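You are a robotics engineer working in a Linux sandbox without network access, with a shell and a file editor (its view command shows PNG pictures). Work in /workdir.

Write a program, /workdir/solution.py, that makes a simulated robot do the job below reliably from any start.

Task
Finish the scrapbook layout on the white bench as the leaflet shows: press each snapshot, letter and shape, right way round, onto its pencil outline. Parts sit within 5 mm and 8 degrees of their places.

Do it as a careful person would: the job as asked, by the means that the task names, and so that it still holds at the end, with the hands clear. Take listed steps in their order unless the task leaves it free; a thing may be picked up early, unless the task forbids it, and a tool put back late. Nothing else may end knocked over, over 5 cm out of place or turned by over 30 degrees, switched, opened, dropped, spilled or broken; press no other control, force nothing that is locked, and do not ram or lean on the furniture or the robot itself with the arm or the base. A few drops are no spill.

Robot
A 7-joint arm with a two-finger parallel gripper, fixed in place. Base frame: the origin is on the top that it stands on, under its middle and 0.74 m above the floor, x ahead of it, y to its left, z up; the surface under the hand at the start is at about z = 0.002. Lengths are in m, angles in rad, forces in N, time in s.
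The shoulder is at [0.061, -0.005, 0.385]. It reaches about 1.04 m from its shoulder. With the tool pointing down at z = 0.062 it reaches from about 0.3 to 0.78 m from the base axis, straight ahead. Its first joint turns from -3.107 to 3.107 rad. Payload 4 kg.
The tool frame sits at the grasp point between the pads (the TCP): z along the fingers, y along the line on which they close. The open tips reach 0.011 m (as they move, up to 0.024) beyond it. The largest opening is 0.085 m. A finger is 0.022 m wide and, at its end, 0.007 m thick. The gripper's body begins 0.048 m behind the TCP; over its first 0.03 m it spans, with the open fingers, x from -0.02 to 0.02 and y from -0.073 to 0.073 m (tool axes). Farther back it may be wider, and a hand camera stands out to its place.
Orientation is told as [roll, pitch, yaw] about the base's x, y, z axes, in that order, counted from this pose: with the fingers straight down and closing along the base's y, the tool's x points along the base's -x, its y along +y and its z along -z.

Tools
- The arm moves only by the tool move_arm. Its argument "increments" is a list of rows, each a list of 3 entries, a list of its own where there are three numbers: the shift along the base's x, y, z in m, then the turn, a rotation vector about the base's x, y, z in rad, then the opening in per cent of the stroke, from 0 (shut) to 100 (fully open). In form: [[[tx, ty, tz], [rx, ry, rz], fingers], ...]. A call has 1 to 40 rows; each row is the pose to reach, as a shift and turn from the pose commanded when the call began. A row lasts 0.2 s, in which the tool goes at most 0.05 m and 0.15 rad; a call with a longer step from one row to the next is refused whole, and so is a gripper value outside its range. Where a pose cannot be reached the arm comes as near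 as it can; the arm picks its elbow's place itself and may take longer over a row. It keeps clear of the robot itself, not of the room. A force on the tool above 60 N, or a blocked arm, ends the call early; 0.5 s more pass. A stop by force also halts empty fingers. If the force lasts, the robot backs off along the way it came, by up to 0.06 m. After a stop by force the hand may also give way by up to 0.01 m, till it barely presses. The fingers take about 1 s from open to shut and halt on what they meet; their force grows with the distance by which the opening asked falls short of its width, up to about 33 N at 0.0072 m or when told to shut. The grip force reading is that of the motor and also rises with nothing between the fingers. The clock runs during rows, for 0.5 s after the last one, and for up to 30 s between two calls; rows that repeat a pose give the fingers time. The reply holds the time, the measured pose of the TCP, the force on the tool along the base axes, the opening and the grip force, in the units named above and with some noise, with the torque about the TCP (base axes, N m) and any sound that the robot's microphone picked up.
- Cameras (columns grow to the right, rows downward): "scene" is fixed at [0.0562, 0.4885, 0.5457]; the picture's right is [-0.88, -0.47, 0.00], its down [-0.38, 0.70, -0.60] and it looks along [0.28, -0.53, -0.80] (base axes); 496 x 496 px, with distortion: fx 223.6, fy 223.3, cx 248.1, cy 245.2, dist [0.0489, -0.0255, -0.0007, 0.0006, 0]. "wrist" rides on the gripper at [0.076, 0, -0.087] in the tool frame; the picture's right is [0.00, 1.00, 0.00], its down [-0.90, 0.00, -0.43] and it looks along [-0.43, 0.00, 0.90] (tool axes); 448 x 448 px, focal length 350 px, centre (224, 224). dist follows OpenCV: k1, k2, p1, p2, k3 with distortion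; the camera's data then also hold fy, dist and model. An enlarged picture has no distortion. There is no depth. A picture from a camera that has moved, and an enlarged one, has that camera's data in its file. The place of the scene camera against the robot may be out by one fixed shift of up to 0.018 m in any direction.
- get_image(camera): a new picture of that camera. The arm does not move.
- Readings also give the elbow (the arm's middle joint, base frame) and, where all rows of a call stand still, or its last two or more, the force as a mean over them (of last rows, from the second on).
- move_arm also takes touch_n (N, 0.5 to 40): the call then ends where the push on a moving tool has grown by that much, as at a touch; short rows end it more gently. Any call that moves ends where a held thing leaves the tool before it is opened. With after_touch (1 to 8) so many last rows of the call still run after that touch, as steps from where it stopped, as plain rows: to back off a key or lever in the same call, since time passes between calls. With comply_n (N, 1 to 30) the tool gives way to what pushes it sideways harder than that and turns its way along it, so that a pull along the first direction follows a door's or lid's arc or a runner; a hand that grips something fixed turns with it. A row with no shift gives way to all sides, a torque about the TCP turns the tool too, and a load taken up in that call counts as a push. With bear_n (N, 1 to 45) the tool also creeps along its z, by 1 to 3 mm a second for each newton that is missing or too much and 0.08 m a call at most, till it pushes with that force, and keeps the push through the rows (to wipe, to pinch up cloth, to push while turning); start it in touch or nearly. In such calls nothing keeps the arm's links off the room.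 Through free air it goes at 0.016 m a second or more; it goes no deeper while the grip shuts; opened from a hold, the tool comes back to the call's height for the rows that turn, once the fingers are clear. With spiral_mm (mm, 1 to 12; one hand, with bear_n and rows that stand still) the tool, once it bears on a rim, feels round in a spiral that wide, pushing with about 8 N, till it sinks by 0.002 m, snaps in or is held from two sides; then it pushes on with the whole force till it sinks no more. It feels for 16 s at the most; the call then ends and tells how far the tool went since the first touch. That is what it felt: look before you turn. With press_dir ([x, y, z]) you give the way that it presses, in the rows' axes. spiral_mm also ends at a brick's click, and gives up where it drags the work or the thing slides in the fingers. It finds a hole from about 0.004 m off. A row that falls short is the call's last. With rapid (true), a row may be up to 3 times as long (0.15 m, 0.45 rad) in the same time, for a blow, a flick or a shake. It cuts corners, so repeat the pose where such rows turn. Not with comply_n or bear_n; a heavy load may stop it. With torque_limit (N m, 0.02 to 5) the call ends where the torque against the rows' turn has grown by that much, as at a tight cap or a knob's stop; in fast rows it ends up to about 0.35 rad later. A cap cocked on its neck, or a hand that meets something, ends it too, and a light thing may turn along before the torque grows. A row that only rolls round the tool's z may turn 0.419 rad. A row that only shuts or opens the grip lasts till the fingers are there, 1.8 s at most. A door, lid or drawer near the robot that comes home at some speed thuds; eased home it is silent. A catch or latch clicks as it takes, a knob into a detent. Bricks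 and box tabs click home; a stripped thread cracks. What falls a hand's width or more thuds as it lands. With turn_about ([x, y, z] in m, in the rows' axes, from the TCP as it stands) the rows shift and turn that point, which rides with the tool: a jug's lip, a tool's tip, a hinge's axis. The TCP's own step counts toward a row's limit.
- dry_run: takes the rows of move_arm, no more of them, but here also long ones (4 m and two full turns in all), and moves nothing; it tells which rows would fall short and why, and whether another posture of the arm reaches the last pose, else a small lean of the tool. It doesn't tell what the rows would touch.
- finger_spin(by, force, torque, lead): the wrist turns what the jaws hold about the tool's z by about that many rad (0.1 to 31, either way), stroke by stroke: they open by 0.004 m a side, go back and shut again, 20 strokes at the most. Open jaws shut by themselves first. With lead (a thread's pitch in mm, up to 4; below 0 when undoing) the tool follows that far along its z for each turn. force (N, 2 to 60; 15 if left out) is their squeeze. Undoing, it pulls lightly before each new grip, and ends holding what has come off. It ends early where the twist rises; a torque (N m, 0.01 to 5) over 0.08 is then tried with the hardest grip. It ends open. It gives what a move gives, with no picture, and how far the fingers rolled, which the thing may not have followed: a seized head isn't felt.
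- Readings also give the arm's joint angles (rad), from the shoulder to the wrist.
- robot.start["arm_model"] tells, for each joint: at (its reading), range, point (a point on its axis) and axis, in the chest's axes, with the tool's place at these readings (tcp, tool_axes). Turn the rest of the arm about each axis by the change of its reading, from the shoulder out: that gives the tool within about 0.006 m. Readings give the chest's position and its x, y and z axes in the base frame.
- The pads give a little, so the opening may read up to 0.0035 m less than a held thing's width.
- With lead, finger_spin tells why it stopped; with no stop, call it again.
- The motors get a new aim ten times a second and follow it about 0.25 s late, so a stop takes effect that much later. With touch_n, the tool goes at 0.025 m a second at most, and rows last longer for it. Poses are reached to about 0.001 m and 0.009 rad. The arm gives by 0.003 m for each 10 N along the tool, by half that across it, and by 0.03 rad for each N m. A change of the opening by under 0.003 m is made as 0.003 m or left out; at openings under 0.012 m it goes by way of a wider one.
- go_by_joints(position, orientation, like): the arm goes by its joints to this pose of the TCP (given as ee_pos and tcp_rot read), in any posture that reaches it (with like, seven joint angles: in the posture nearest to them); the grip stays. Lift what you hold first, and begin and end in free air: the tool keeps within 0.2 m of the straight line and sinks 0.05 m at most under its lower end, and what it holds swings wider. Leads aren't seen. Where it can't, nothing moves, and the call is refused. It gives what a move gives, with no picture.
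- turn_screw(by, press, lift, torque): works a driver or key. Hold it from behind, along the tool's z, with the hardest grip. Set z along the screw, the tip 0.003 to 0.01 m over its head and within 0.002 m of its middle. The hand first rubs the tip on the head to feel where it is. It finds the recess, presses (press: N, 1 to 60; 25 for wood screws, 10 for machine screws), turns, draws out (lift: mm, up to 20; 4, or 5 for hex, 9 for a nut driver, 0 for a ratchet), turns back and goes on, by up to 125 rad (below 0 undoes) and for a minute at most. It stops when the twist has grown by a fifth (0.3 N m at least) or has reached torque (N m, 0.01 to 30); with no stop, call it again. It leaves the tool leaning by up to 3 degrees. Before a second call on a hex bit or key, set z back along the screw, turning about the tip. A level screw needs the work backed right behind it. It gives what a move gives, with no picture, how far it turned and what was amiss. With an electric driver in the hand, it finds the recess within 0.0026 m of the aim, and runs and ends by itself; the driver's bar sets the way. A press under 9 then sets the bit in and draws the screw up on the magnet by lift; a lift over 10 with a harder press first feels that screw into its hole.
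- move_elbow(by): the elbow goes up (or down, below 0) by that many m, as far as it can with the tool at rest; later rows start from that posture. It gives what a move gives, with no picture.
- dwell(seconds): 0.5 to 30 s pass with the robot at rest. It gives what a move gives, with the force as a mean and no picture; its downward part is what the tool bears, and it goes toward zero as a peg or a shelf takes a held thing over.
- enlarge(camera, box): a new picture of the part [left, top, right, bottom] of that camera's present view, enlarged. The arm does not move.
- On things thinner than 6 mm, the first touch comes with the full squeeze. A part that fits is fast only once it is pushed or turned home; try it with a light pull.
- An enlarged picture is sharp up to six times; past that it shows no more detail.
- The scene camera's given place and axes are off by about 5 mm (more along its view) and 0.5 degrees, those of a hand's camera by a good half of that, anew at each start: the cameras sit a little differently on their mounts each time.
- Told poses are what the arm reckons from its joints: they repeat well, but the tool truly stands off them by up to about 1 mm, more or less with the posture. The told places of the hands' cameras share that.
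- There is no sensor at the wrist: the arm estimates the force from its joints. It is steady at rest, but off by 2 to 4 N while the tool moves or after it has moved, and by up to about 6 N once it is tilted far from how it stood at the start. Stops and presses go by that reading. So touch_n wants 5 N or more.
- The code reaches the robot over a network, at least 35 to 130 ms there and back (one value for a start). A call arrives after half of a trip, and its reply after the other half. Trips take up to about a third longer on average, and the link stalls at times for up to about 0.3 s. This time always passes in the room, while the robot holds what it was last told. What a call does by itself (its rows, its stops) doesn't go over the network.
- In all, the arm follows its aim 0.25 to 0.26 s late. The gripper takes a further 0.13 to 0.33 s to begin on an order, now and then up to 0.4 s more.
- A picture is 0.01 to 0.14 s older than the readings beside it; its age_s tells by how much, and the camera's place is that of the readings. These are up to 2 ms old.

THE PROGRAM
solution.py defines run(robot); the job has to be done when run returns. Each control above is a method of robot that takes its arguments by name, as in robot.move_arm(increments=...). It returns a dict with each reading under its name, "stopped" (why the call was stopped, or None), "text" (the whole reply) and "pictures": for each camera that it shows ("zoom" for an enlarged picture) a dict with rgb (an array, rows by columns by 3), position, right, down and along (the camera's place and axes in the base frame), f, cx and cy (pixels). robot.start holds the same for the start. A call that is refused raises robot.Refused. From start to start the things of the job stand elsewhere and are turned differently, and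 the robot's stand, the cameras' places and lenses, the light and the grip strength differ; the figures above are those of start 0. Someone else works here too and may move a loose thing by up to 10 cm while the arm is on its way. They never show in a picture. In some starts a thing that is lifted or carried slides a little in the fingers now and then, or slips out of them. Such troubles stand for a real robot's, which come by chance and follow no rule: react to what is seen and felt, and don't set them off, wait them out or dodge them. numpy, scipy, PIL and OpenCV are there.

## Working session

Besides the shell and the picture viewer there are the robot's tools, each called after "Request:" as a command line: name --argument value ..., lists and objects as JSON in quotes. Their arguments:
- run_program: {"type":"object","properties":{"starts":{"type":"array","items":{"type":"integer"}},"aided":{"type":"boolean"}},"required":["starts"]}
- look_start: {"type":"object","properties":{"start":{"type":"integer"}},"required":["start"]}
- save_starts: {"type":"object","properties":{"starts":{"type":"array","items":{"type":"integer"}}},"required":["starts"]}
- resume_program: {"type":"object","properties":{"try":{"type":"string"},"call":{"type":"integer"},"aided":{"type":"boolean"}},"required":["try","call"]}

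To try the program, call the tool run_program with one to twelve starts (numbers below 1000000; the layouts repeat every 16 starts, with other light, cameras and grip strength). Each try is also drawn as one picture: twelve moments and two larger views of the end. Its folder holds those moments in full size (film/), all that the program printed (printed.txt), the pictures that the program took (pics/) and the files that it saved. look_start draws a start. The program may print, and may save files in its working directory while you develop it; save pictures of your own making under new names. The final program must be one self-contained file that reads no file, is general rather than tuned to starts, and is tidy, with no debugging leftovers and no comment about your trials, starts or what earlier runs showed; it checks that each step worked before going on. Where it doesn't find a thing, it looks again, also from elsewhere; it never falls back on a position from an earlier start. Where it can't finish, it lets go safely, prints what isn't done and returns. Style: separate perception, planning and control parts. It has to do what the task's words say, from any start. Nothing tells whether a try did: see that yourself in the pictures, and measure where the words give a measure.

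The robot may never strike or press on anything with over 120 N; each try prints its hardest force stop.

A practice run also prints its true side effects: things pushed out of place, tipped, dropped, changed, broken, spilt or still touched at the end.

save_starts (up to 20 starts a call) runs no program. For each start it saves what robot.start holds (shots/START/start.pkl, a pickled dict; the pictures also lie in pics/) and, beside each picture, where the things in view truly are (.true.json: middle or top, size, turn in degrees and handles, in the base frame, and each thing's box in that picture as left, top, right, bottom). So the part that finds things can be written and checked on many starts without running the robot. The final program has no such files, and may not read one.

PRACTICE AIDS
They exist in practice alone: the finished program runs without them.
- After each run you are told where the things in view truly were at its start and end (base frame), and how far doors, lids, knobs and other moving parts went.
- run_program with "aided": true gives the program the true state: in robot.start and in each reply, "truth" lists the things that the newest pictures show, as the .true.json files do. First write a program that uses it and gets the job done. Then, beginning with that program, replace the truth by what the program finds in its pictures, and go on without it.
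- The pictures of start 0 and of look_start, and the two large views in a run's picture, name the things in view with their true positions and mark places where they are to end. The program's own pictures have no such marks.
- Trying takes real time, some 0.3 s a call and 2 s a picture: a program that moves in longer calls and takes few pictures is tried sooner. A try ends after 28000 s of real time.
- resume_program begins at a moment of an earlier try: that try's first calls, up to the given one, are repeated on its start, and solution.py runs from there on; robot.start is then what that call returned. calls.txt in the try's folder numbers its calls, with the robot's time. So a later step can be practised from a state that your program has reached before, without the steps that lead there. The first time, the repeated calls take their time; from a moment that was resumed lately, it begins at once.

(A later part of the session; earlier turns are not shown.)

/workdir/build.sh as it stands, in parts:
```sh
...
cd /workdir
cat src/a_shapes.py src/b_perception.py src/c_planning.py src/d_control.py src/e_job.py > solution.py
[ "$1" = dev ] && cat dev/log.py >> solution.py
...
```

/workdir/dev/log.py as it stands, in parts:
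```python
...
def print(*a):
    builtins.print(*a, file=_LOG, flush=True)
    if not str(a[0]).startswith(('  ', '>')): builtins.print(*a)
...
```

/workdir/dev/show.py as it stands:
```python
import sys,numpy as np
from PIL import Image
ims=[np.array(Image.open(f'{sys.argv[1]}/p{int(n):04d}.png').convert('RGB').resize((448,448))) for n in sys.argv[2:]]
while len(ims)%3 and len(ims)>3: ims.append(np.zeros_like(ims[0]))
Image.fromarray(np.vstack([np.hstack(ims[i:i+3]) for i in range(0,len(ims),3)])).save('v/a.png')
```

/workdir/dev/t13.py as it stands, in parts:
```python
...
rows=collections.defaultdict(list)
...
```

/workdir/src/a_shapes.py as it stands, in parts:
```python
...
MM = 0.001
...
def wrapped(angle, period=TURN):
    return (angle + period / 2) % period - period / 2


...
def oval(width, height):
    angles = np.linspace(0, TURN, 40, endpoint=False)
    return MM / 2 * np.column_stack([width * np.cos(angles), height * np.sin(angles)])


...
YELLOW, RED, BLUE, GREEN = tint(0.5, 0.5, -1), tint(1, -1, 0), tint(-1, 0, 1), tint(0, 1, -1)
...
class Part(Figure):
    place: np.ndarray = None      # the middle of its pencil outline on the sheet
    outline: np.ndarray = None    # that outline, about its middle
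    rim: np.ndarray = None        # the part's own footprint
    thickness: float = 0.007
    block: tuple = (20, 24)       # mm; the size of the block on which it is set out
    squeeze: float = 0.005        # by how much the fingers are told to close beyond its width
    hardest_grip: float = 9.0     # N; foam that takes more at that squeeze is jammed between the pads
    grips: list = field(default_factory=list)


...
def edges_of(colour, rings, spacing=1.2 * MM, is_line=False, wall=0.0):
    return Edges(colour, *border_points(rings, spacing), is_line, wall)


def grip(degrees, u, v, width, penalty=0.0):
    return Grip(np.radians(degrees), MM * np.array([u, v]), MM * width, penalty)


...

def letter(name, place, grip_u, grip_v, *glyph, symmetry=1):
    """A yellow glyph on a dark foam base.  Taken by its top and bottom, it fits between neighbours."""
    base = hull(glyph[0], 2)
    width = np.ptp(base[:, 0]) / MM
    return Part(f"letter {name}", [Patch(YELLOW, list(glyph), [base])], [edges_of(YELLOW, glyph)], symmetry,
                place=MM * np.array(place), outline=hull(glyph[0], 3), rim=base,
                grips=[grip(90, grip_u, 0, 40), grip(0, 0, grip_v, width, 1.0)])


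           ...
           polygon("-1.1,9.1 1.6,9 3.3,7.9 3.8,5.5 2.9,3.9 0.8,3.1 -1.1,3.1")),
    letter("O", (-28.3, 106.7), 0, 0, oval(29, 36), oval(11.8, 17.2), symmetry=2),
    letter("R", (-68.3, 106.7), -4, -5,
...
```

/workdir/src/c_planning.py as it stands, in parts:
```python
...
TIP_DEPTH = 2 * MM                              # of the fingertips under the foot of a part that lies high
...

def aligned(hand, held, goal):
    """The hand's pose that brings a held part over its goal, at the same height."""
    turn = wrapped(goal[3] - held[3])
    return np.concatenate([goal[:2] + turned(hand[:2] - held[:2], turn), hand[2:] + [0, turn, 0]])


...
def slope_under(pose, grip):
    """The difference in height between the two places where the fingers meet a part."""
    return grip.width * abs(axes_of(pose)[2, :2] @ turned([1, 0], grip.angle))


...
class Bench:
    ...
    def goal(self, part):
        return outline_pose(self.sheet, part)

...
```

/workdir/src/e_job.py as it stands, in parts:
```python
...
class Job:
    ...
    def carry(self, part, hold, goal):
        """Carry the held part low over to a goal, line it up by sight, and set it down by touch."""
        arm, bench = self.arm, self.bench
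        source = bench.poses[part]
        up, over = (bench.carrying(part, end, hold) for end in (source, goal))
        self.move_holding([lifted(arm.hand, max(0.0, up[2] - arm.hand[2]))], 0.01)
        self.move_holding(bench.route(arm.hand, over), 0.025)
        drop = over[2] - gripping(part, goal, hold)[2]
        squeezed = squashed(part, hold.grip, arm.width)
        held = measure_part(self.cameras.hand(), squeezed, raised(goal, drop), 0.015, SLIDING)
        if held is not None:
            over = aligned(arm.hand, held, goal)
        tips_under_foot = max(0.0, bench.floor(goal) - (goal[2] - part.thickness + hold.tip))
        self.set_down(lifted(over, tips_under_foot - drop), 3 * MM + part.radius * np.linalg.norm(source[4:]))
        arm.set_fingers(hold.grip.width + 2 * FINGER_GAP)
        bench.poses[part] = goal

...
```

```bash
cd /workdir && cat >> dev/t13.py <<'E'
print()
for n,r in rows.items():
    for tipneg in (True,False):
        rr=[x for x in r if (float(x[3])<0)==tipneg]
        print(n,'tip<0' if tipneg else 'tip>0',len(rr),'jumps',[(x[0],x[1],x[2],x[3],x[5][3].tolist()) for x in rr if np.hypot(*x[5][3][:2])>2.5 or abs(x[5][3][3])>4])
E
python3 dev/t13.py | sed -n '/^$/,$p' | cut -c1-900; python3 dev/show.py runs/025_start17 216 251 222
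```

```text
green snapshot tip<0 21 jumps []
green snapshot tip>0 12 jumps [('020_start13', '0', '0.0', '0.4', [-2.9, -0.5, 0.0, -0.3]), ('020_start13', '0', '0.0', '0.4', [-2.7, 0.6, 0.0, 0.2])]
pink snapshot tip<0 23 jumps [('016_start1', '0', '-0.2', '-2.1', [-2.8, -0.3, 0.0, 0.2])]
pink snapshot tip>0 8 jumps []
teal snapshot tip<0 22 jumps []
teal snapshot tip>0 9 jumps []
letter P tip<0 20 jumps [('016_start1', '90', '0.0', '-2.2', [-5.6, 1.1, 0.0, 11.5]), ('023_start0', '90', '0.0', '-2.1', [5.9, -4.5, 0.0, 11.9]), ('023_start15', '90', '0.0', '-2.1', [5.7, -6.1, 0.0, 13.1]), ('023_start8', '90', '0.0', '-2.0', [5.4, 2.5, 0.0, -5.5]), ('024_start10', '0', '0.0', '-3.3', [-3.7, 1.3, 0.0, -3.2]), ('025_start17', '90', '0.0', '-2.1', [4.6, -3.6, 0.0, 14.3]), ('025_start18', '90', '0.0', '-2.1', [-0.0, 4.7, 0.0, -14.7]), ('025_start20', '90', '0.0', '-2.4', [0.6, 3.1, 0.0, -3.1])]
letter P tip>0 16 jumps []
letter O tip<0 19 jumps [('016_start2', '90', '0.0', '-2.1', [6.2, -2.0, 0.0, 10.7]), ('023_start0', '90', '0.0', '-2.1', [-5.8, 4.3, 0.0, 20.8]), ('023_start5', '90', '0.0', '-2.2', [5.8, 3.1, 0.0, -7.0]), ('025_start17', '90', '0.0', '-2.2', [-6.0, -3.3, 0.0, -6.7]), ('025_start18', '90', '0.0', '-2.2', [-6.1, 4.0, 0.0, 20.0]), ('025_start25', '90', '0.0', '-2.1', [-4.9, 3.4, 0.0, 4.6])]
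letter O tip>0 19 jumps [('020_start6', '90', '0.1', '0.4', [0.8, -0.3, 0.0, 5.3]), ('025_start17', '90', '0.0', '0.4', [0.0, -1.5, 0.0, 5.1]), ('025_start25', '90', '0.0', '0.4', [0.2, 0.9, 0.0, -4.5])]
letter R tip<0 19 jumps [('016_start1', '90', '0.0', '-2.1', [6.1, -1.9, 0.0, 2.9]), ('020_start13', '90', '0.1', '-2.2', [-0.1, -4.7, 0.0, -0.6]), ('023_start15', '90', '0.0', '-2.0', [-3.9, 0.2, 0.0, -3.0]), ('023_start3', '90', '0.0', '-2.0', [-4.3, 4.0, 0.0, -0.7]), ('023_start5', '90', '0.0', '-2.2', [2.7, 5.0, 0.0, -11.3]), ('025_start22', '90', '0.0', '-2.2', [-5.3, -0.2, 0.0, -2.6]), ('025_start23', '90', '0.0', '-2.1', [1.2, -6.9, 0.0, 10.4]), ('025_start25', '90', '0.0', '-2.1', [-4.9, 0.1, 0.0, -1.0])]
letter R tip>0 20 jumps []
letter C tip<0 20 jumps [('016_start1', '90', '0.0', '-2.5', [5.4, 3.6, 0.0, -10.6]), ('016_start2', '90', '0.0', '-2.2', [5.8, 2.8, 0.0, -6.1]), ('023_start0', '90', '0.0', '-2.1', [5.8, -3.7, 0.0, 12.1]), ('023_start12', '90', '0.0', '-2.1', [7.3, 2.4, 0.0, -8.2]), ('023_start15', '90', '0.0', '-2.2', [5.4, 1.3, 0.0, -5.3]), ('023_start5', '90', '0.0', '-2.2', [-0.7, 0.6, 0.0, -4.3]), ('023_start8', '90', '0.0', '-2.1', [5.6, -1.5, 0.0, 6.4]), ('025_start22', '90', '0.0', '-2.1', [5.2, -2.4, 0.0, 10.7]), ('025_start25', '90', '0.0', '-2.1', [6.4, -1.8, 0.0, 6.7])]
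letter C tip>0 18 jumps []
letter N tip<0 19 jumps [('020_start6', '90', '0.7', '-2.4', [-0.2, 2.8, 0.0, 0.7])]
letter N tip>0 7 jumps []
letter U tip<0 17 jumps []
letter U tip>0 7 jumps []
letter F tip<0 18 jumps [('016_start4', '90', '0.5', '-2.1', [0.5, -4.1, 0.0, -3.3]), ('016_start7', '90', '-0.2', '-2.3', [0.7, 2.6, 0.0, 1.1]), ('019_start3', '90', '0.2', '-2.3', [4.0, 2.8, 0.0, 0.8])]
letter F tip>0 9 jumps []
flower tip<0 18 jumps [('023_start12', '0', '0.0', '-2.4', [3.5, 4.7, 0.0, 11.6]), ('023_start3', '0', '0.0', '-2.2', [-5.0, -1.4, 0.0, 4.6]), ('025_start17', '0', '0.0', '-2.2', [-3.7, 4.6, 0.0, -10.5])]
flower tip>0 9 jumps []
heart tip<0 17 jumps [('016_start1', '0', '0.0', '-2.4', [3.6, 4.9, 0.0, 16.9]), ('023_start12', '0', '0.0', '-2.7', [1.1, -5.1, 0.0, -3.3])]
heart tip>0 8 jumps []
```

View /workdir/v/a.png

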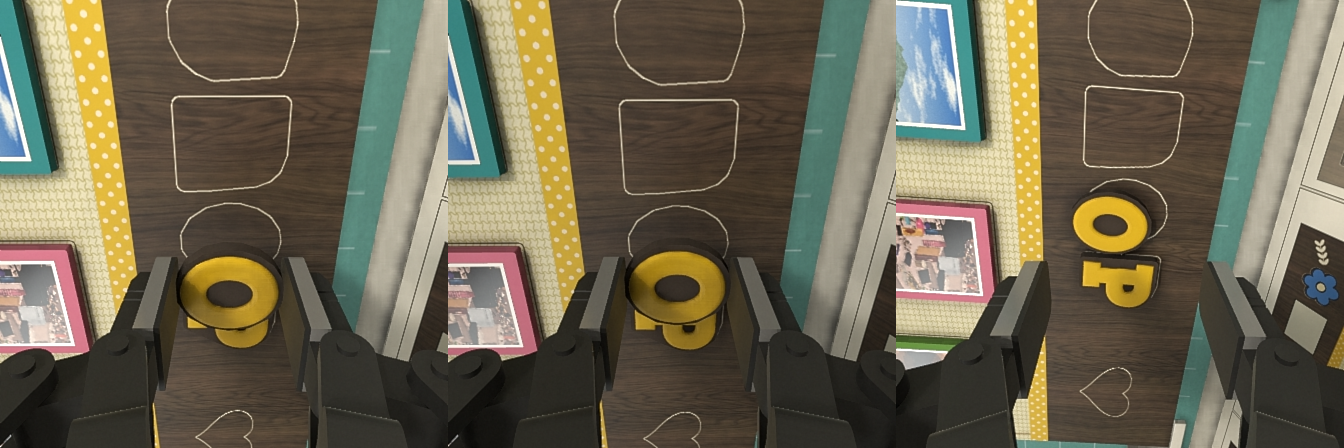

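```bash
cd /workdir && cat > dev/t14.py <<'E'
import re,glob,collections,sys,numpy as np
c=collections.Counter(); s=collections.defaultdict(list)
for f in sorted(glob.glob('runs/0*_start*/log.txt')):
    run=int(f[5:8])
    if run<int(sys.argv[1]): continue
    L=open(f).read().split('\n')
    for i,l in enumerate(L):
        m=re.match(r'> carry (.*) grip (\d+) twist (\S+) lean (\S+) tip (\S+)',l)
        if not m: continue
        key=('snap' if 'snap' in m.group(1) else 'foam', float(m.group(5))<0)
        c[key]+=1
        for j,k in enumerate(L[i+1:i+40]):
            if k.startswith('>') or k.startswith('DROP'): break
            if 'left the tool' in k or 'slipped' in k:
                s[key].append((f[5:-8],m.group(1),m.group(2),m.group(4),m.group(5),j)); break
for k in c: 
    print(k,c[k],len(s[k]))
    for x in s[k]: print('   ',x)
E
python3 dev/t14.py 12; grep -n TIP_DEPTH old/src_0*/c_planning.py | head
```

```text
('snap', True) 115 5
    ('020_start11', 'teal snapshot', '0', '0.1', '-3.8', 2)
    ('020_start11', 'teal snapshot', '0', '0.2', '-3.8', 2)
    ('023_start5', 'green snapshot', '0', '0.0', '-2.2', 4)
    ('023_start5', 'pink snapshot', '0', '-0.1', '-2.1', 4)
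    ('025_start25', 'green snapshot', '0', '0.0', '-2.0', 1)
('snap', False) 29 0
('foam', True) 250 8
    ('016_start4', 'letter F', '90', '0.4', '-2.1', 1)
    ('016_start5', 'letter U', '90', '0.5', '-2.0', 1)
    ('022_start14', 'letter F', '90', '0.4', '-2.1', 1)
    ('022_start14', 'heart', '0', '0.1', '-2.0', 4)
    ('023_start15', 'letter U', '90', '0.5', '-2.3', 1)
    ('024_start1', 'letter O', '90', '0.0', '-2.8', 1)
    ('025_start18', 'letter N', '90', '0.5', '-2.1', 4)
    ('025_start25', 'letter N', '90', '0.4', '-2.0', 1)
('foam', False) 123 7
    ('019_start0', 'letter U', '90', '0.6', '0.4', 0)
    ('019_start0', 'letter U', '90', '0.7', '0.4', 1)
    ('019_start0', 'flower', '0', '0.0', '0.4', 0)
    ('019_start3', 'letter O', '90', '0.1', '0.4', 1)
    ('019_start3', 'letter R', '90', '0.1', '0.4', 1)
    ('022_start13', 'letter O', '90', '0.1', '0.4', 1)
    ('024_start1', 'letter N', '90', '0.6', '0.4', 1)
old/src_010/c_planning.py:10:TIP_DEPTH = 2 * MM                              # of the fingertips under the foot of a part that lies high
old/src_010/c_planning.py:274:        tips = np.maximum([-TIP_DEPTH, MM], self.floor(pose) + 0.4 * MM - foot)
old/src_011/c_planning.py:10:TIP_DEPTH = 2 * MM                              # of the fingertips under the foot of a part that lies high
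old/src_011/c_planning.py:293:        tips = np.linspace(-TIP_DEPTH - slope_under(pose, grip) / 2, MM, 5)
old/src_020/c_planning.py:10:TIP_DEPTH = 2 * MM                              # of the fingertips under the foot of a part that lies high
old/src_020/c_planning.py:322:        tips = np.linspace(-TIP_DEPTH - slope_under(pose, grip) / 2, MM, 5)
old/src_025/c_planning.py:10:TIP_DEPTH = 2 * MM                              # of the fingertips under the foot of a part that lies high
old/src_025/c_planning.py:339:        tips = np.linspace(-TIP_DEPTH - slope_under(pose, grip) / 2, 2 * MM, 6)
```

```bash
cd /workdir && cat >> dev/t13.py <<'E'
print('====')
for n,r in rows.items():
    a=np.array([[x[4][3][3],x[5][3][3],*x[4][3][:2],*x[5][3][:2]] for x in r if np.hypot(*x[5][3][:2])<2.5 and x[4][1]>0.7])
    f=lambda v: f'{np.sqrt((v**2).mean()):.1f}/{abs(v).max():.1f}'
    print(f'{n:16s} n {len(a)} yaw with {f(a[:,1])} without {f(a[:,0]+a[:,1])}   pos with {f(np.hypot(a[:,4],a[:,5]))} without {f(np.hypot(a[:,4]+a[:,2],a[:,5]+a[:,3]))}')
E
python3 dev/t13.py | sed -n '/^====$/,$p'
```

```text
====
green snapshot   n 26 yaw with 0.3/0.8 without 0.3/0.6   pos with 0.8/2.1 without 1.1/2.8
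pink snapshot    n 21 yaw with 0.4/0.7 without 0.3/1.1   pos with 1.0/1.7 without 0.9/2.0
teal snapshot    n 25 yaw with 0.2/0.5 without 0.3/0.6   pos with 0.9/1.9 without 0.9/2.3
letter P         n 27 yaw with 1.0/1.8 without 0.4/1.2   pos with 1.0/2.0 without 0.8/2.0
letter O         n 31 yaw with 2.1/5.3 without 0.8/2.3   pos with 0.9/1.9 without 0.8/2.4
letter R         n 30 yaw with 0.9/2.0 without 0.7/2.4   pos with 1.2/2.3 without 1.1/2.8
letter C         n 28 yaw with 1.3/4.3 without 2.2/9.6   pos with 0.9/1.5 without 1.0/3.6
letter N         n 25 yaw with 0.3/0.7 without 0.4/1.0   pos with 0.9/1.7 without 1.1/4.7
letter U         n 24 yaw with 0.3/0.9 without 0.5/1.0   pos with 0.9/2.3 without 0.7/1.4
letter F         n 23 yaw with 0.6/1.3 without 0.4/0.8   pos with 0.9/1.7 without 0.8/1.3
flower           n 18 yaw with 0.2/0.4 without 3.2/5.0   pos with 0.7/1.4 without 1.3/2.4
heart            n 23 yaw with 0.6/1.8 without 2.4/6.7   pos with 1.3/2.3 without 1.1/2.8
```

```bash
cd /workdir && python3 - <<'E'
def sub(f,a,b):
    s=open(f).read(); assert s.count(a)==1,(f,a); open(f,'w').write(s.replace(a,b))
sub('src/a_shapes.py','''    grips: list = field(default_factory=list)
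''','''    turn_doubt: float = 0.0       # by how much its turn may be misread while it is squeezed
    grips: list = field(default_factory=list)
''')
sub('src/a_shapes.py','def letter(name, place, grip_u, grip_v, *glyph, symmetry=1):','def letter(name, place, grip_u, grip_v, *glyph, **traits):')
sub('src/a_shapes.py','''[edges_of(YELLOW, glyph)], symmetry,
''','''[edges_of(YELLOW, glyph)],
''')
sub('src/a_shapes.py','grip(0, 0, grip_v, width, 1.0)])','grip(0, 0, grip_v, width, 1.0)], **traits)')
sub('src/a_shapes.py','oval(11.8, 17.2), symmetry=2),','oval(11.8, 17.2), symmetry=2, turn_doubt=0.12),')
sub('src/c_planning.py','''TIP_DEPTH = 2 * MM                              # of the fingertips under the foot of a part that lies high
''','''TIP_HEIGHT = 0.5 * MM                           # of the fingertips over a part's foot, so that it touches down first
''')
sub('src/c_planning.py','np.linspace(-TIP_DEPTH - slope_under(pose, grip) / 2, 2 * MM, 6)','np.linspace(TIP_HEIGHT - slope_under(pose, grip) / 2, 2 * MM, 6)')
sub('src/c_planning.py','''def aligned(hand, held, goal):
    """The hand's pose that brings a held part over its goal, at the same height."""
    turn = wrapped(goal[3] - held[3])
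''','''def aligned(hand, part, held, goal):
    """The hand's pose that brings a held part over its goal, at the same height."""
    turn = wrapped(goal[3] - held[3])
    turn *= abs(turn) > part.turn_doubt
''')
sub('src/e_job.py','aligned(arm.hand, held, goal)','aligned(arm.hand, part, held, goal)')
E
./build.sh dev; awk 'length > 120 {print FILENAME": "FNR": "length}' src/*.py
```

```text
1649 solution.py
```

Request:
run_program --starts '[17,18,23,25,0,15]' --aided true

```text
start 17: the program ran to its end; ended at 677 s after 471 calls; force stops 0; side effects: none; picture: runs/026_start17/film.png
truly, at the start (base frame, m): foam sticker c middle [0.318, 0.461, 0.014], turned -90.0 degrees; foam sticker r middle [0.396, 0.527, 0.014], turned -90.0 degrees; foam sticker o middle [0.24, 0.395, 0.014], turned -90.0 degrees; foam sticker p middle [0.318, 0.527, 0.014], turned -90.0 degrees; foam sticker f middle [0.24, 0.527, 0.014], turned -90.0 degrees; foam sticker u middle [0.396, 0.461, 0.014], turned -90.0 degrees; foam sticker n middle [0.318, 0.395, 0.014], turned -90.0 degrees; teal framed snapshot middle [0.39, -0.112, 0.014], turned -90.0 degrees; pink framed snapshot middle [0.27, -0.065, 0.014], turned -90.0 degrees; green framed snapshot middle [0.27, -0.16, 0.014], turned -90.0 degrees; red foam heart middle [0.237, 0.461, 0.014], turned -90.0 degrees; blue foam flower middle [0.396, 0.395, 0.015], turned -90.0 degrees; pencil marked layout sheet middle [0.31, 0.17, 0.004], turned -90.0 degrees
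truly, at the end (base frame, m): foam sticker c middle [0.416, 0.277, 0.008], turned -89.0 degrees; foam sticker r middle [0.417, 0.238, 0.008], turned -91.0 degrees; foam sticker o middle [0.417, 0.198, 0.008], turned -89.0 degrees; foam sticker p middle [0.417, 0.158, 0.008], turned -90.0 degrees; foam sticker f middle [0.203, 0.142, 0.008], turned -89.0 degrees; foam sticker u middle [0.204, 0.102, 0.008], turned -90.0 degrees; foam sticker n middle [0.203, 0.063, 0.008], turned -90.0 degrees; teal framed snapshot middle [0.31, 0.258, 0.007], turned -90.0 degrees; pink framed snapshot middle [0.309, 0.17, 0.007], turned -90.0 degrees; green framed snapshot middle [0.311, 0.083, 0.007], turned -90.0 degrees; red foam heart middle [0.414, 0.07, 0.007], turned -90.0 degrees; blue foam flower middle [0.203, 0.26, 0.008], turned -90.0 degrees; pencil marked layout sheet middle [0.311, 0.171, 0.004], turned -90.0 degrees; scrapbook layout leaflet middle [0.589, 0.12, 0.133], turned -90.0 degrees
While laying the heart: stopped in row 13: the held thing left the tool; the commanded pose is now the measured one
All parts are pressed onto their outlines.
real 764 cpu 63 calls 471

start 18: the program ran to its end; ended at 606 s after 445 calls; force stops 0; side effects: none; picture: runs/026_start18/film.png
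truly, at the start (base frame, m): foam sticker c middle [0.318, 0.461, 0.014], turned -90.0 degrees; foam sticker r middle [0.396, 0.527, 0.014], turned -90.0 degrees; foam sticker o middle [0.24, 0.395, 0.014], turned -90.0 degrees; foam sticker p middle [0.318, 0.527, 0.014], turned -90.0 degrees; foam sticker f middle [0.24, 0.527, 0.014], turned -90.0 degrees; foam sticker u middle [0.396, 0.461, 0.014], turned -90.0 degrees; foam sticker n middle [0.318, 0.395, 0.014], turned -90.0 degrees; teal framed snapshot middle [0.39, -0.112, 0.014], turned -90.0 degrees; pink framed snapshot middle [0.27, -0.065, 0.014], turned -90.0 degrees; green framed snapshot middle [0.27, -0.16, 0.014], turned -90.0 degrees; red foam heart middle [0.237, 0.461, 0.014], turned -90.0 degrees; blue foam flower middle [0.396, 0.395, 0.015], turned -90.0 degrees; scrapbook layout leaflet middle [0.585, 0.201, 0.133], turned -91.0 degrees; pencil marked layout sheet middle [0.31, 0.17, 0.004], turned -90.0 degrees
truly, at the end (base frame, m): foam sticker c middle [0.417, 0.278, 0.008], turned -90.0 degrees; foam sticker r middle [0.416, 0.239, 0.008], turned -92.0 degrees; foam sticker o middle [0.417, 0.198, 0.008], turned -89.0 degrees; foam sticker p middle [0.417, 0.159, 0.008], turned -91.0 degrees; foam sticker f middle [0.204, 0.142, 0.008], turned -91.0 degrees; foam sticker u middle [0.203, 0.103, 0.008], turned -90.0 degrees; foam sticker n middle [0.204, 0.063, 0.008], turned -90.0 degrees; teal framed snapshot middle [0.31, 0.26, 0.007], turned -90.0 degrees; pink framed snapshot middle [0.309, 0.17, 0.007], turned -90.0 degrees; green framed snapshot middle [0.31, 0.083, 0.007], turned -90.0 degrees; red foam heart middle [0.415, 0.071, 0.007], turned -89.0 degrees; blue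 foam flower middle [0.204, 0.26, 0.008], turned -90.0 degrees; pencil marked layout sheet middle [0.31, 0.171, 0.004], turned -90.0 degrees; scrapbook layout leaflet middle [0.585, 0.201, 0.133], turned -91.0 degrees
All parts are pressed onto their outlines.
real 652 cpu 59 calls 445

start 23: the program ran to its end; ended at 930 s after 683 calls; force stops 0; side effects: none; picture: runs/026_start23/film.png
truly, at the start (base frame, m): foam sticker c middle [0.586, 0.136, 0.014], turned -135.0 degrees; foam sticker r middle [0.688, 0.128, 0.014], turned -135.0 degrees; foam sticker o middle [0.484, 0.145, 0.014], turned -135.0 degrees; foam sticker p middle [0.633, 0.183, 0.014], turned -135.0 degrees; foam sticker f middle [0.578, 0.238, 0.014], turned -135.0 degrees; foam sticker u middle [0.641, 0.081, 0.014], turned -135.0 degrees; foam sticker n middle [0.54, 0.09, 0.014], turned -135.0 degrees; teal framed snapshot middle [0.232, -0.32, 0.014], turned -135.0 degrees; pink framed snapshot middle [0.18, -0.202, 0.014], turned -135.0 degrees; green framed snapshot middle [0.113, -0.269, 0.014], turned -135.0 degrees; red foam heart middle [0.529, 0.194, 0.014], turned -135.0 degrees; blue foam flower middle [0.595, 0.035, 0.015], turned -135.0 degrees; scrapbook layout leaflet middle [0.571, -0.253, 0.133], turned -134.0 degrees; pencil marked layout sheet middle [0.375, -0.064, 0.004], turned -135.0 degrees
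truly, at the end (base frame, m): foam sticker c middle [0.526, -0.064, 0.008], turned -138.0 degrees; foam sticker r middle [0.497, -0.091, 0.008], turned -135.0 degrees; foam sticker o middle [0.47, -0.12, 0.008], turned -135.0 degrees; foam sticker p middle [0.444, -0.146, 0.008], turned -136.0 degrees; foam sticker f middle [0.279, -0.01, 0.008], turned -135.0 degrees; foam sticker u middle [0.252, -0.036, 0.008], turned -135.0 degrees; foam sticker n middle [0.223, -0.065, 0.008], turned -135.0 degrees; teal framed snapshot middle [0.437, -0.002, 0.007], turned -135.0 degrees; pink framed snapshot middle [0.375, -0.063, 0.007], turned -135.0 degrees; green framed snapshot middle [0.313, -0.126, 0.007], turned -136.0 degrees; red foam heart middle [0.379, -0.207, 0.007], turned -135.0 degrees; blue foam flower middle [0.362, 0.074, 0.008], turned -135.0 degrees; pencil marked layout sheet middle [0.376, -0.064, 0.004], turned -135.0 degrees; scrapbook layout leaflet middle [0.571, -0.253, 0.133], turned -134.0 degrees
While laying the green snapshot: something lies under it
While laying the letter P: it slipped out of the fingers
While laying the letter P: stopped in row 3: the held thing left the tool; the commanded pose is now the measured one
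While laying the letter C: stopped in row 3: the held thing left the tool; the commanded pose is now the measured one
All parts are pressed onto their outlines.
real 1003 cpu 103 calls 683

start 25: the program ran to its end; ended at 689 s after 460 calls; force stops 0; side effects: none; picture: runs/026_start25/film.png
truly, at the start (base frame, m): foam sticker c middle [0.318, 0.311, 0.014], turned -90.0 degrees; foam sticker r middle [0.396, 0.377, 0.014], turned -90.0 degrees; foam sticker o middle [0.24, 0.245, 0.014], turned -90.0 degrees; foam sticker p middle [0.318, 0.377, 0.014], turned -90.0 degrees; foam sticker f middle [0.24, 0.377, 0.014], turned -90.0 degrees; foam sticker u middle [0.396, 0.311, 0.014], turned -90.0 degrees; foam sticker n middle [0.318, 0.245, 0.014], turned -90.0 degrees; teal framed snapshot middle [0.39, -0.262, 0.014], turned -90.0 degrees; pink framed snapshot middle [0.27, -0.215, 0.014], turned -90.0 degrees; green framed snapshot middle [0.27, -0.31, 0.014], turned -90.0 degrees; red foam heart middle [0.237, 0.311, 0.014], turned -90.0 degrees; blue foam flower middle [0.396, 0.245, 0.015], turned -90.0 degrees; scrapbook layout leaflet middle [0.587, 0.04, 0.133], turned -89.0 degrees; pencil marked layout sheet middle [0.31, 0.02, 0.004], turned -90.0 degrees
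truly, at the end (base frame, m): foam sticker c middle [0.417, 0.127, 0.008], turned -90.0 degrees; foam sticker r middle [0.417, 0.087, 0.008], turned -91.0 degrees; foam sticker o middle [0.417, 0.047, 0.008], turned -89.0 degrees; foam sticker p middle [0.418, 0.011, 0.008], turned -91.0 degrees; foam sticker f middle [0.204, -0.009, 0.008], turned -90.0 degrees; foam sticker u middle [0.203, -0.049, 0.008], turned -90.0 degrees; foam sticker n middle [0.203, -0.089, 0.008], turned -90.0 degrees; teal framed snapshot middle [0.31, 0.108, 0.007], turned -90.0 degrees; pink framed snapshot middle [0.311, 0.021, 0.007], turned -90.0 degrees; green framed snapshot middle [0.31, -0.068, 0.007], turned -90.0 degrees; red foam heart middle [0.415, -0.078, 0.007], turned -90.0 degrees; blue foam flower middle [0.204, 0.109, 0.008], turned -90.0 degrees; pencil marked layout sheet middle [0.31, 0.02, 0.004], turned -90.0 degrees; scrapbook layout leaflet middle [0.587, 0.04, 0.133], turned -89.0 degrees
While laying the letter P: stopped in row 17: the held thing left the tool; the commanded pose is now the measured one
All parts are pressed onto their outlines.
real 725 cpu 61 calls 460

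start 0: the program ran to its end; ended at 617 s after 441 calls; force stops 0; side effects: none; picture: runs/026_start0/film.png
truly, at the start (base frame, m): foam sticker c middle [0.318, 0.411, 0.014], turned -90.0 degrees; foam sticker r middle [0.396, 0.477, 0.014], turned -90.0 degrees; foam sticker o middle [0.24, 0.345, 0.014], turned -90.0 degrees; foam sticker p middle [0.318, 0.477, 0.014], turned -90.0 degrees; foam sticker f middle [0.24, 0.477, 0.014], turned -90.0 degrees; foam sticker u middle [0.396, 0.411, 0.014], turned -90.0 degrees; foam sticker n middle [0.318, 0.345, 0.014], turned -90.0 degrees; teal framed snapshot middle [0.39, -0.162, 0.014], turned -90.0 degrees; pink framed snapshot middle [0.27, -0.115, 0.014], turned -90.0 degrees; green framed snapshot middle [0.27, -0.21, 0.014], turned -90.0 degrees; red foam heart middle [0.237, 0.411, 0.014], turned -90.0 degrees; blue foam flower middle [0.396, 0.345, 0.015], turned -90.0 degrees; scrapbook layout leaflet middle [0.586, 0.114, 0.133], turned -89.0 degrees; pencil marked layout sheet middle [0.31, 0.12, 0.004], turned -90.0 degrees
truly, at the end (base frame, m): foam sticker c middle [0.417, 0.227, 0.008], turned -88.0 degrees; foam sticker r middle [0.417, 0.187, 0.008], turned -91.0 degrees; foam sticker o middle [0.417, 0.148, 0.008], turned -91.0 degrees; foam sticker p middle [0.418, 0.109, 0.008], turned -90.0 degrees; foam sticker f middle [0.205, 0.091, 0.008], turned -90.0 degrees; foam sticker u middle [0.204, 0.05, 0.008], turned -90.0 degrees; foam sticker n middle [0.204, 0.011, 0.008], turned -91.0 degrees; teal framed snapshot middle [0.31, 0.208, 0.007], turned -90.0 degrees; pink framed snapshot middle [0.31, 0.12, 0.007], turned -90.0 degrees; green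 framed snapshot middle [0.31, 0.032, 0.007], turned -90.0 degrees; red foam heart middle [0.415, 0.021, 0.007], turned -90.0 degrees; blue foam flower middle [0.204, 0.209, 0.008], turned -90.0 degrees; pencil marked layout sheet middle [0.31, 0.12, 0.004], turned -90.0 degrees; scrapbook layout leaflet middle [0.586, 0.114, 0.133], turned -89.0 degrees
All parts are pressed onto their outlines.
real 657 cpu 60 calls 441

start 15: the program ran to its end; ended at 719 s after 521 calls; force stops 0; side effects: none; picture: runs/026_start15/film.png
truly, at the start (base frame, m): foam sticker c middle [0.318, 0.411, 0.014], turned -90.0 degrees; foam sticker r middle [0.396, 0.477, 0.014], turned -90.0 degrees; foam sticker o middle [0.24, 0.345, 0.014], turned -90.0 degrees; foam sticker p middle [0.318, 0.477, 0.014], turned -90.0 degrees; foam sticker f middle [0.24, 0.477, 0.014], turned -90.0 degrees; foam sticker u middle [0.396, 0.411, 0.014], turned -90.0 degrees; foam sticker n middle [0.318, 0.345, 0.014], turned -90.0 degrees; teal framed snapshot middle [0.39, -0.162, 0.014], turned -90.0 degrees; pink framed snapshot middle [0.27, -0.115, 0.014], turned -90.0 degrees; green framed snapshot middle [0.27, -0.21, 0.014], turned -90.0 degrees; red foam heart middle [0.237, 0.411, 0.014], turned -90.0 degrees; blue foam flower middle [0.396, 0.345, 0.015], turned -90.0 degrees; scrapbook layout leaflet middle [0.579, 0.12, 0.133], turned -90.0 degrees; pencil marked layout sheet middle [0.31, 0.12, 0.004], turned -90.0 degrees
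truly, at the end (base frame, m): foam sticker c middle [0.418, 0.226, 0.008], turned -90.0 degrees; foam sticker r middle [0.417, 0.186, 0.008], turned -91.0 degrees; foam sticker o middle [0.416, 0.149, 0.008], turned -90.0 degrees; foam sticker p middle [0.417, 0.108, 0.008], turned -92.0 degrees; foam sticker f middle [0.204, 0.092, 0.008], turned -89.0 degrees; foam sticker u middle [0.204, 0.052, 0.008], turned -90.0 degrees; foam sticker n middle [0.203, 0.012, 0.008], turned -91.0 degrees; teal framed snapshot middle [0.31, 0.207, 0.007], turned -90.0 degrees; pink framed snapshot middle [0.311, 0.119, 0.007], turned -91.0 degrees; green framed snapshot middle [0.31, 0.033, 0.007], turned -90.0 degrees; red foam heart middle [0.413, 0.021, 0.007], turned -90.0 degrees; blue foam flower middle [0.203, 0.21, 0.008], turned -90.0 degrees; pencil marked layout sheet middle [0.31, 0.12, 0.004], turned -90.0 degrees; scrapbook layout leaflet middle [0.579, 0.12, 0.133], turned -90.0 degrees
While laying the letter N: it slipped out of the fingers
All parts are pressed onto their outlines.
real 748 cpu 66 calls 521
```

```bash
cd /workdir && python3 dev/t14.py 26; for s in 23 15 17 25; do echo "=== $s"; grep -n -B14 -A3 -E "While laying" runs/026_start$s/log.txt | grep -v -E "pic |sight6" | cut -c1-10 >/dev/null; done; grep -n -E "^>|While|TRUTH" runs/026_start23/log.txt | cut -c1-150 | head -90
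```

```text
('snap', False) 19 0
('foam', False) 61 4
    ('026_start17', 'heart', '0', '0.0', '0.0', 1)
    ('026_start23', 'letter P', '90', '0.1', '0.4', 0)
    ('026_start23', 'letter C', '90', '0.0', '0.5', 0)
    ('026_start25', 'letter P', '90', '0.0', '0.5', 1)
('foam', True) 4 0
('snap', True) 1 0
=== 23
=== 15
=== 17
=== 25
1:> find_sheet
30:> survey 
104:> lay green snapshot
105:> approach green snapshot 
110:> grasp green snapshot grip 0 twist -7.85 lean 0.0 tip 0.5
115:> carry green snapshot grip 0 twist -7.85 lean 0.0 tip 0.5 
124:> carry green snapshot grip 0 twist -7.85 lean 0.0 tip 0.5 
135:> survey  
158:While laying the green snapshot: something lies under it
159:> let_go
161:> survey 
234:> lay green snapshot
235:> approach green snapshot 
240:> grasp green snapshot grip 0 twist -7.85 lean 0.0 tip 0.5
245:> carry green snapshot grip 0 twist -7.85 lean 0.0 tip 0.5 
257:> press green snapshot
269:> lay pink snapshot
270:> approach pink snapshot 
275:> grasp pink snapshot grip 0 twist -7.85 lean -0.1 tip 0.4
280:> carry pink snapshot grip 0 twist -7.85 lean -0.1 tip 0.4 
292:> press pink snapshot
305:> lay teal snapshot
306:> approach teal snapshot 
311:> grasp teal snapshot grip 0 twist -7.85 lean 0.0 tip 0.3
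316:> carry teal snapshot grip 0 twist -7.85 lean 0.0 tip 0.3 
328:> press teal snapshot
340:> review 
350:> survey  
351:> lay letter P
352:> approach letter P 
357:> grasp letter P grip 90 twist -6.28 lean 0.0 tip 0.4
368:> carry letter P grip 90 twist -6.28 lean 0.0 tip 0.4 
375:> survey  
387:While laying the letter P: it slipped out of the fingers
388:> let_go
390:> lay letter P
391:> approach letter P 
396:> grasp letter P grip 90 twist -6.28 lean 0.1 tip 0.4
401:> carry letter P grip 90 twist -6.28 lean 0.1 tip 0.4 
407:> survey  
418:While laying the letter P: stopped in row 3: the held thing left the tool; the commanded pose is now the measured one
419:> let_go
421:> survey 
499:> lay letter P
500:> approach letter P 
505:> grasp letter P grip 90 twist -9.42 lean 0.0 tip 0.3
511:> carry letter P grip 90 twist -9.42 lean 0.0 tip 0.3 
523:> press letter P
537:> lay letter O
538:> approach letter O 
543:> grasp letter O grip 90 twist -6.28 lean 0.0 tip 0.4
548:> carry letter O grip 90 twist -6.28 lean 0.0 tip 0.4 
560:> press letter O
573:> lay letter R
574:> approach letter R 
579:> grasp letter R grip 90 twist -6.28 lean 0.0 tip 0.2
584:> carry letter R grip 90 twist -6.28 lean 0.0 tip 0.2 
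596:> press letter R
610:> lay letter C
611:> approach letter C 
616:> grasp letter C grip 90 twist -6.28 lean 0.0 tip 0.5
621:> carry letter C grip 90 twist -6.28 lean 0.0 tip 0.5 
627:> survey  
639:While laying the letter C: stopped in row 3: the held thing left the tool; the commanded pose is now the measured one
640:> let_go
642:> lay letter C
643:> approach letter C 
648:> grasp letter C grip 90 twist -6.28 lean 0.1 tip -0.0
653:> carry letter C grip 90 twist -6.28 lean 0.1 tip -0.0 
665:> press letter C
679:> review 
697:> survey  
698:> lay letter N
699:> approach letter N 
704:> grasp letter N grip 90 twist -9.42 lean 0.4 tip 0.3
709:> carry letter N grip 90 twist -9.42 lean 0.4 tip 0.3 
721:> press letter N
733:> lay letter U
734:> approach letter U 
740:> grasp letter U grip 90 twist -9.42 lean 0.3 tip 0.4
745:> carry letter U grip 90 twist -9.42 lean 0.3 tip 0.4 
757:> press letter U
770:> lay letter F
771:> approach letter F 
777:> grasp letter F grip 90 twist -6.28 lean -0.2 tip 0.3
782:> carry letter F grip 90 twist -6.28 lean -0.2 tip 0.3 
794:> approach letter F 
798:> grasp letter F grip 90 twist -6.28 lean -0.2 tip 0.5
803:> carry letter F grip 90 twist -6.28 lean -0.2 tip 0.5 
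815:> press letter F
```

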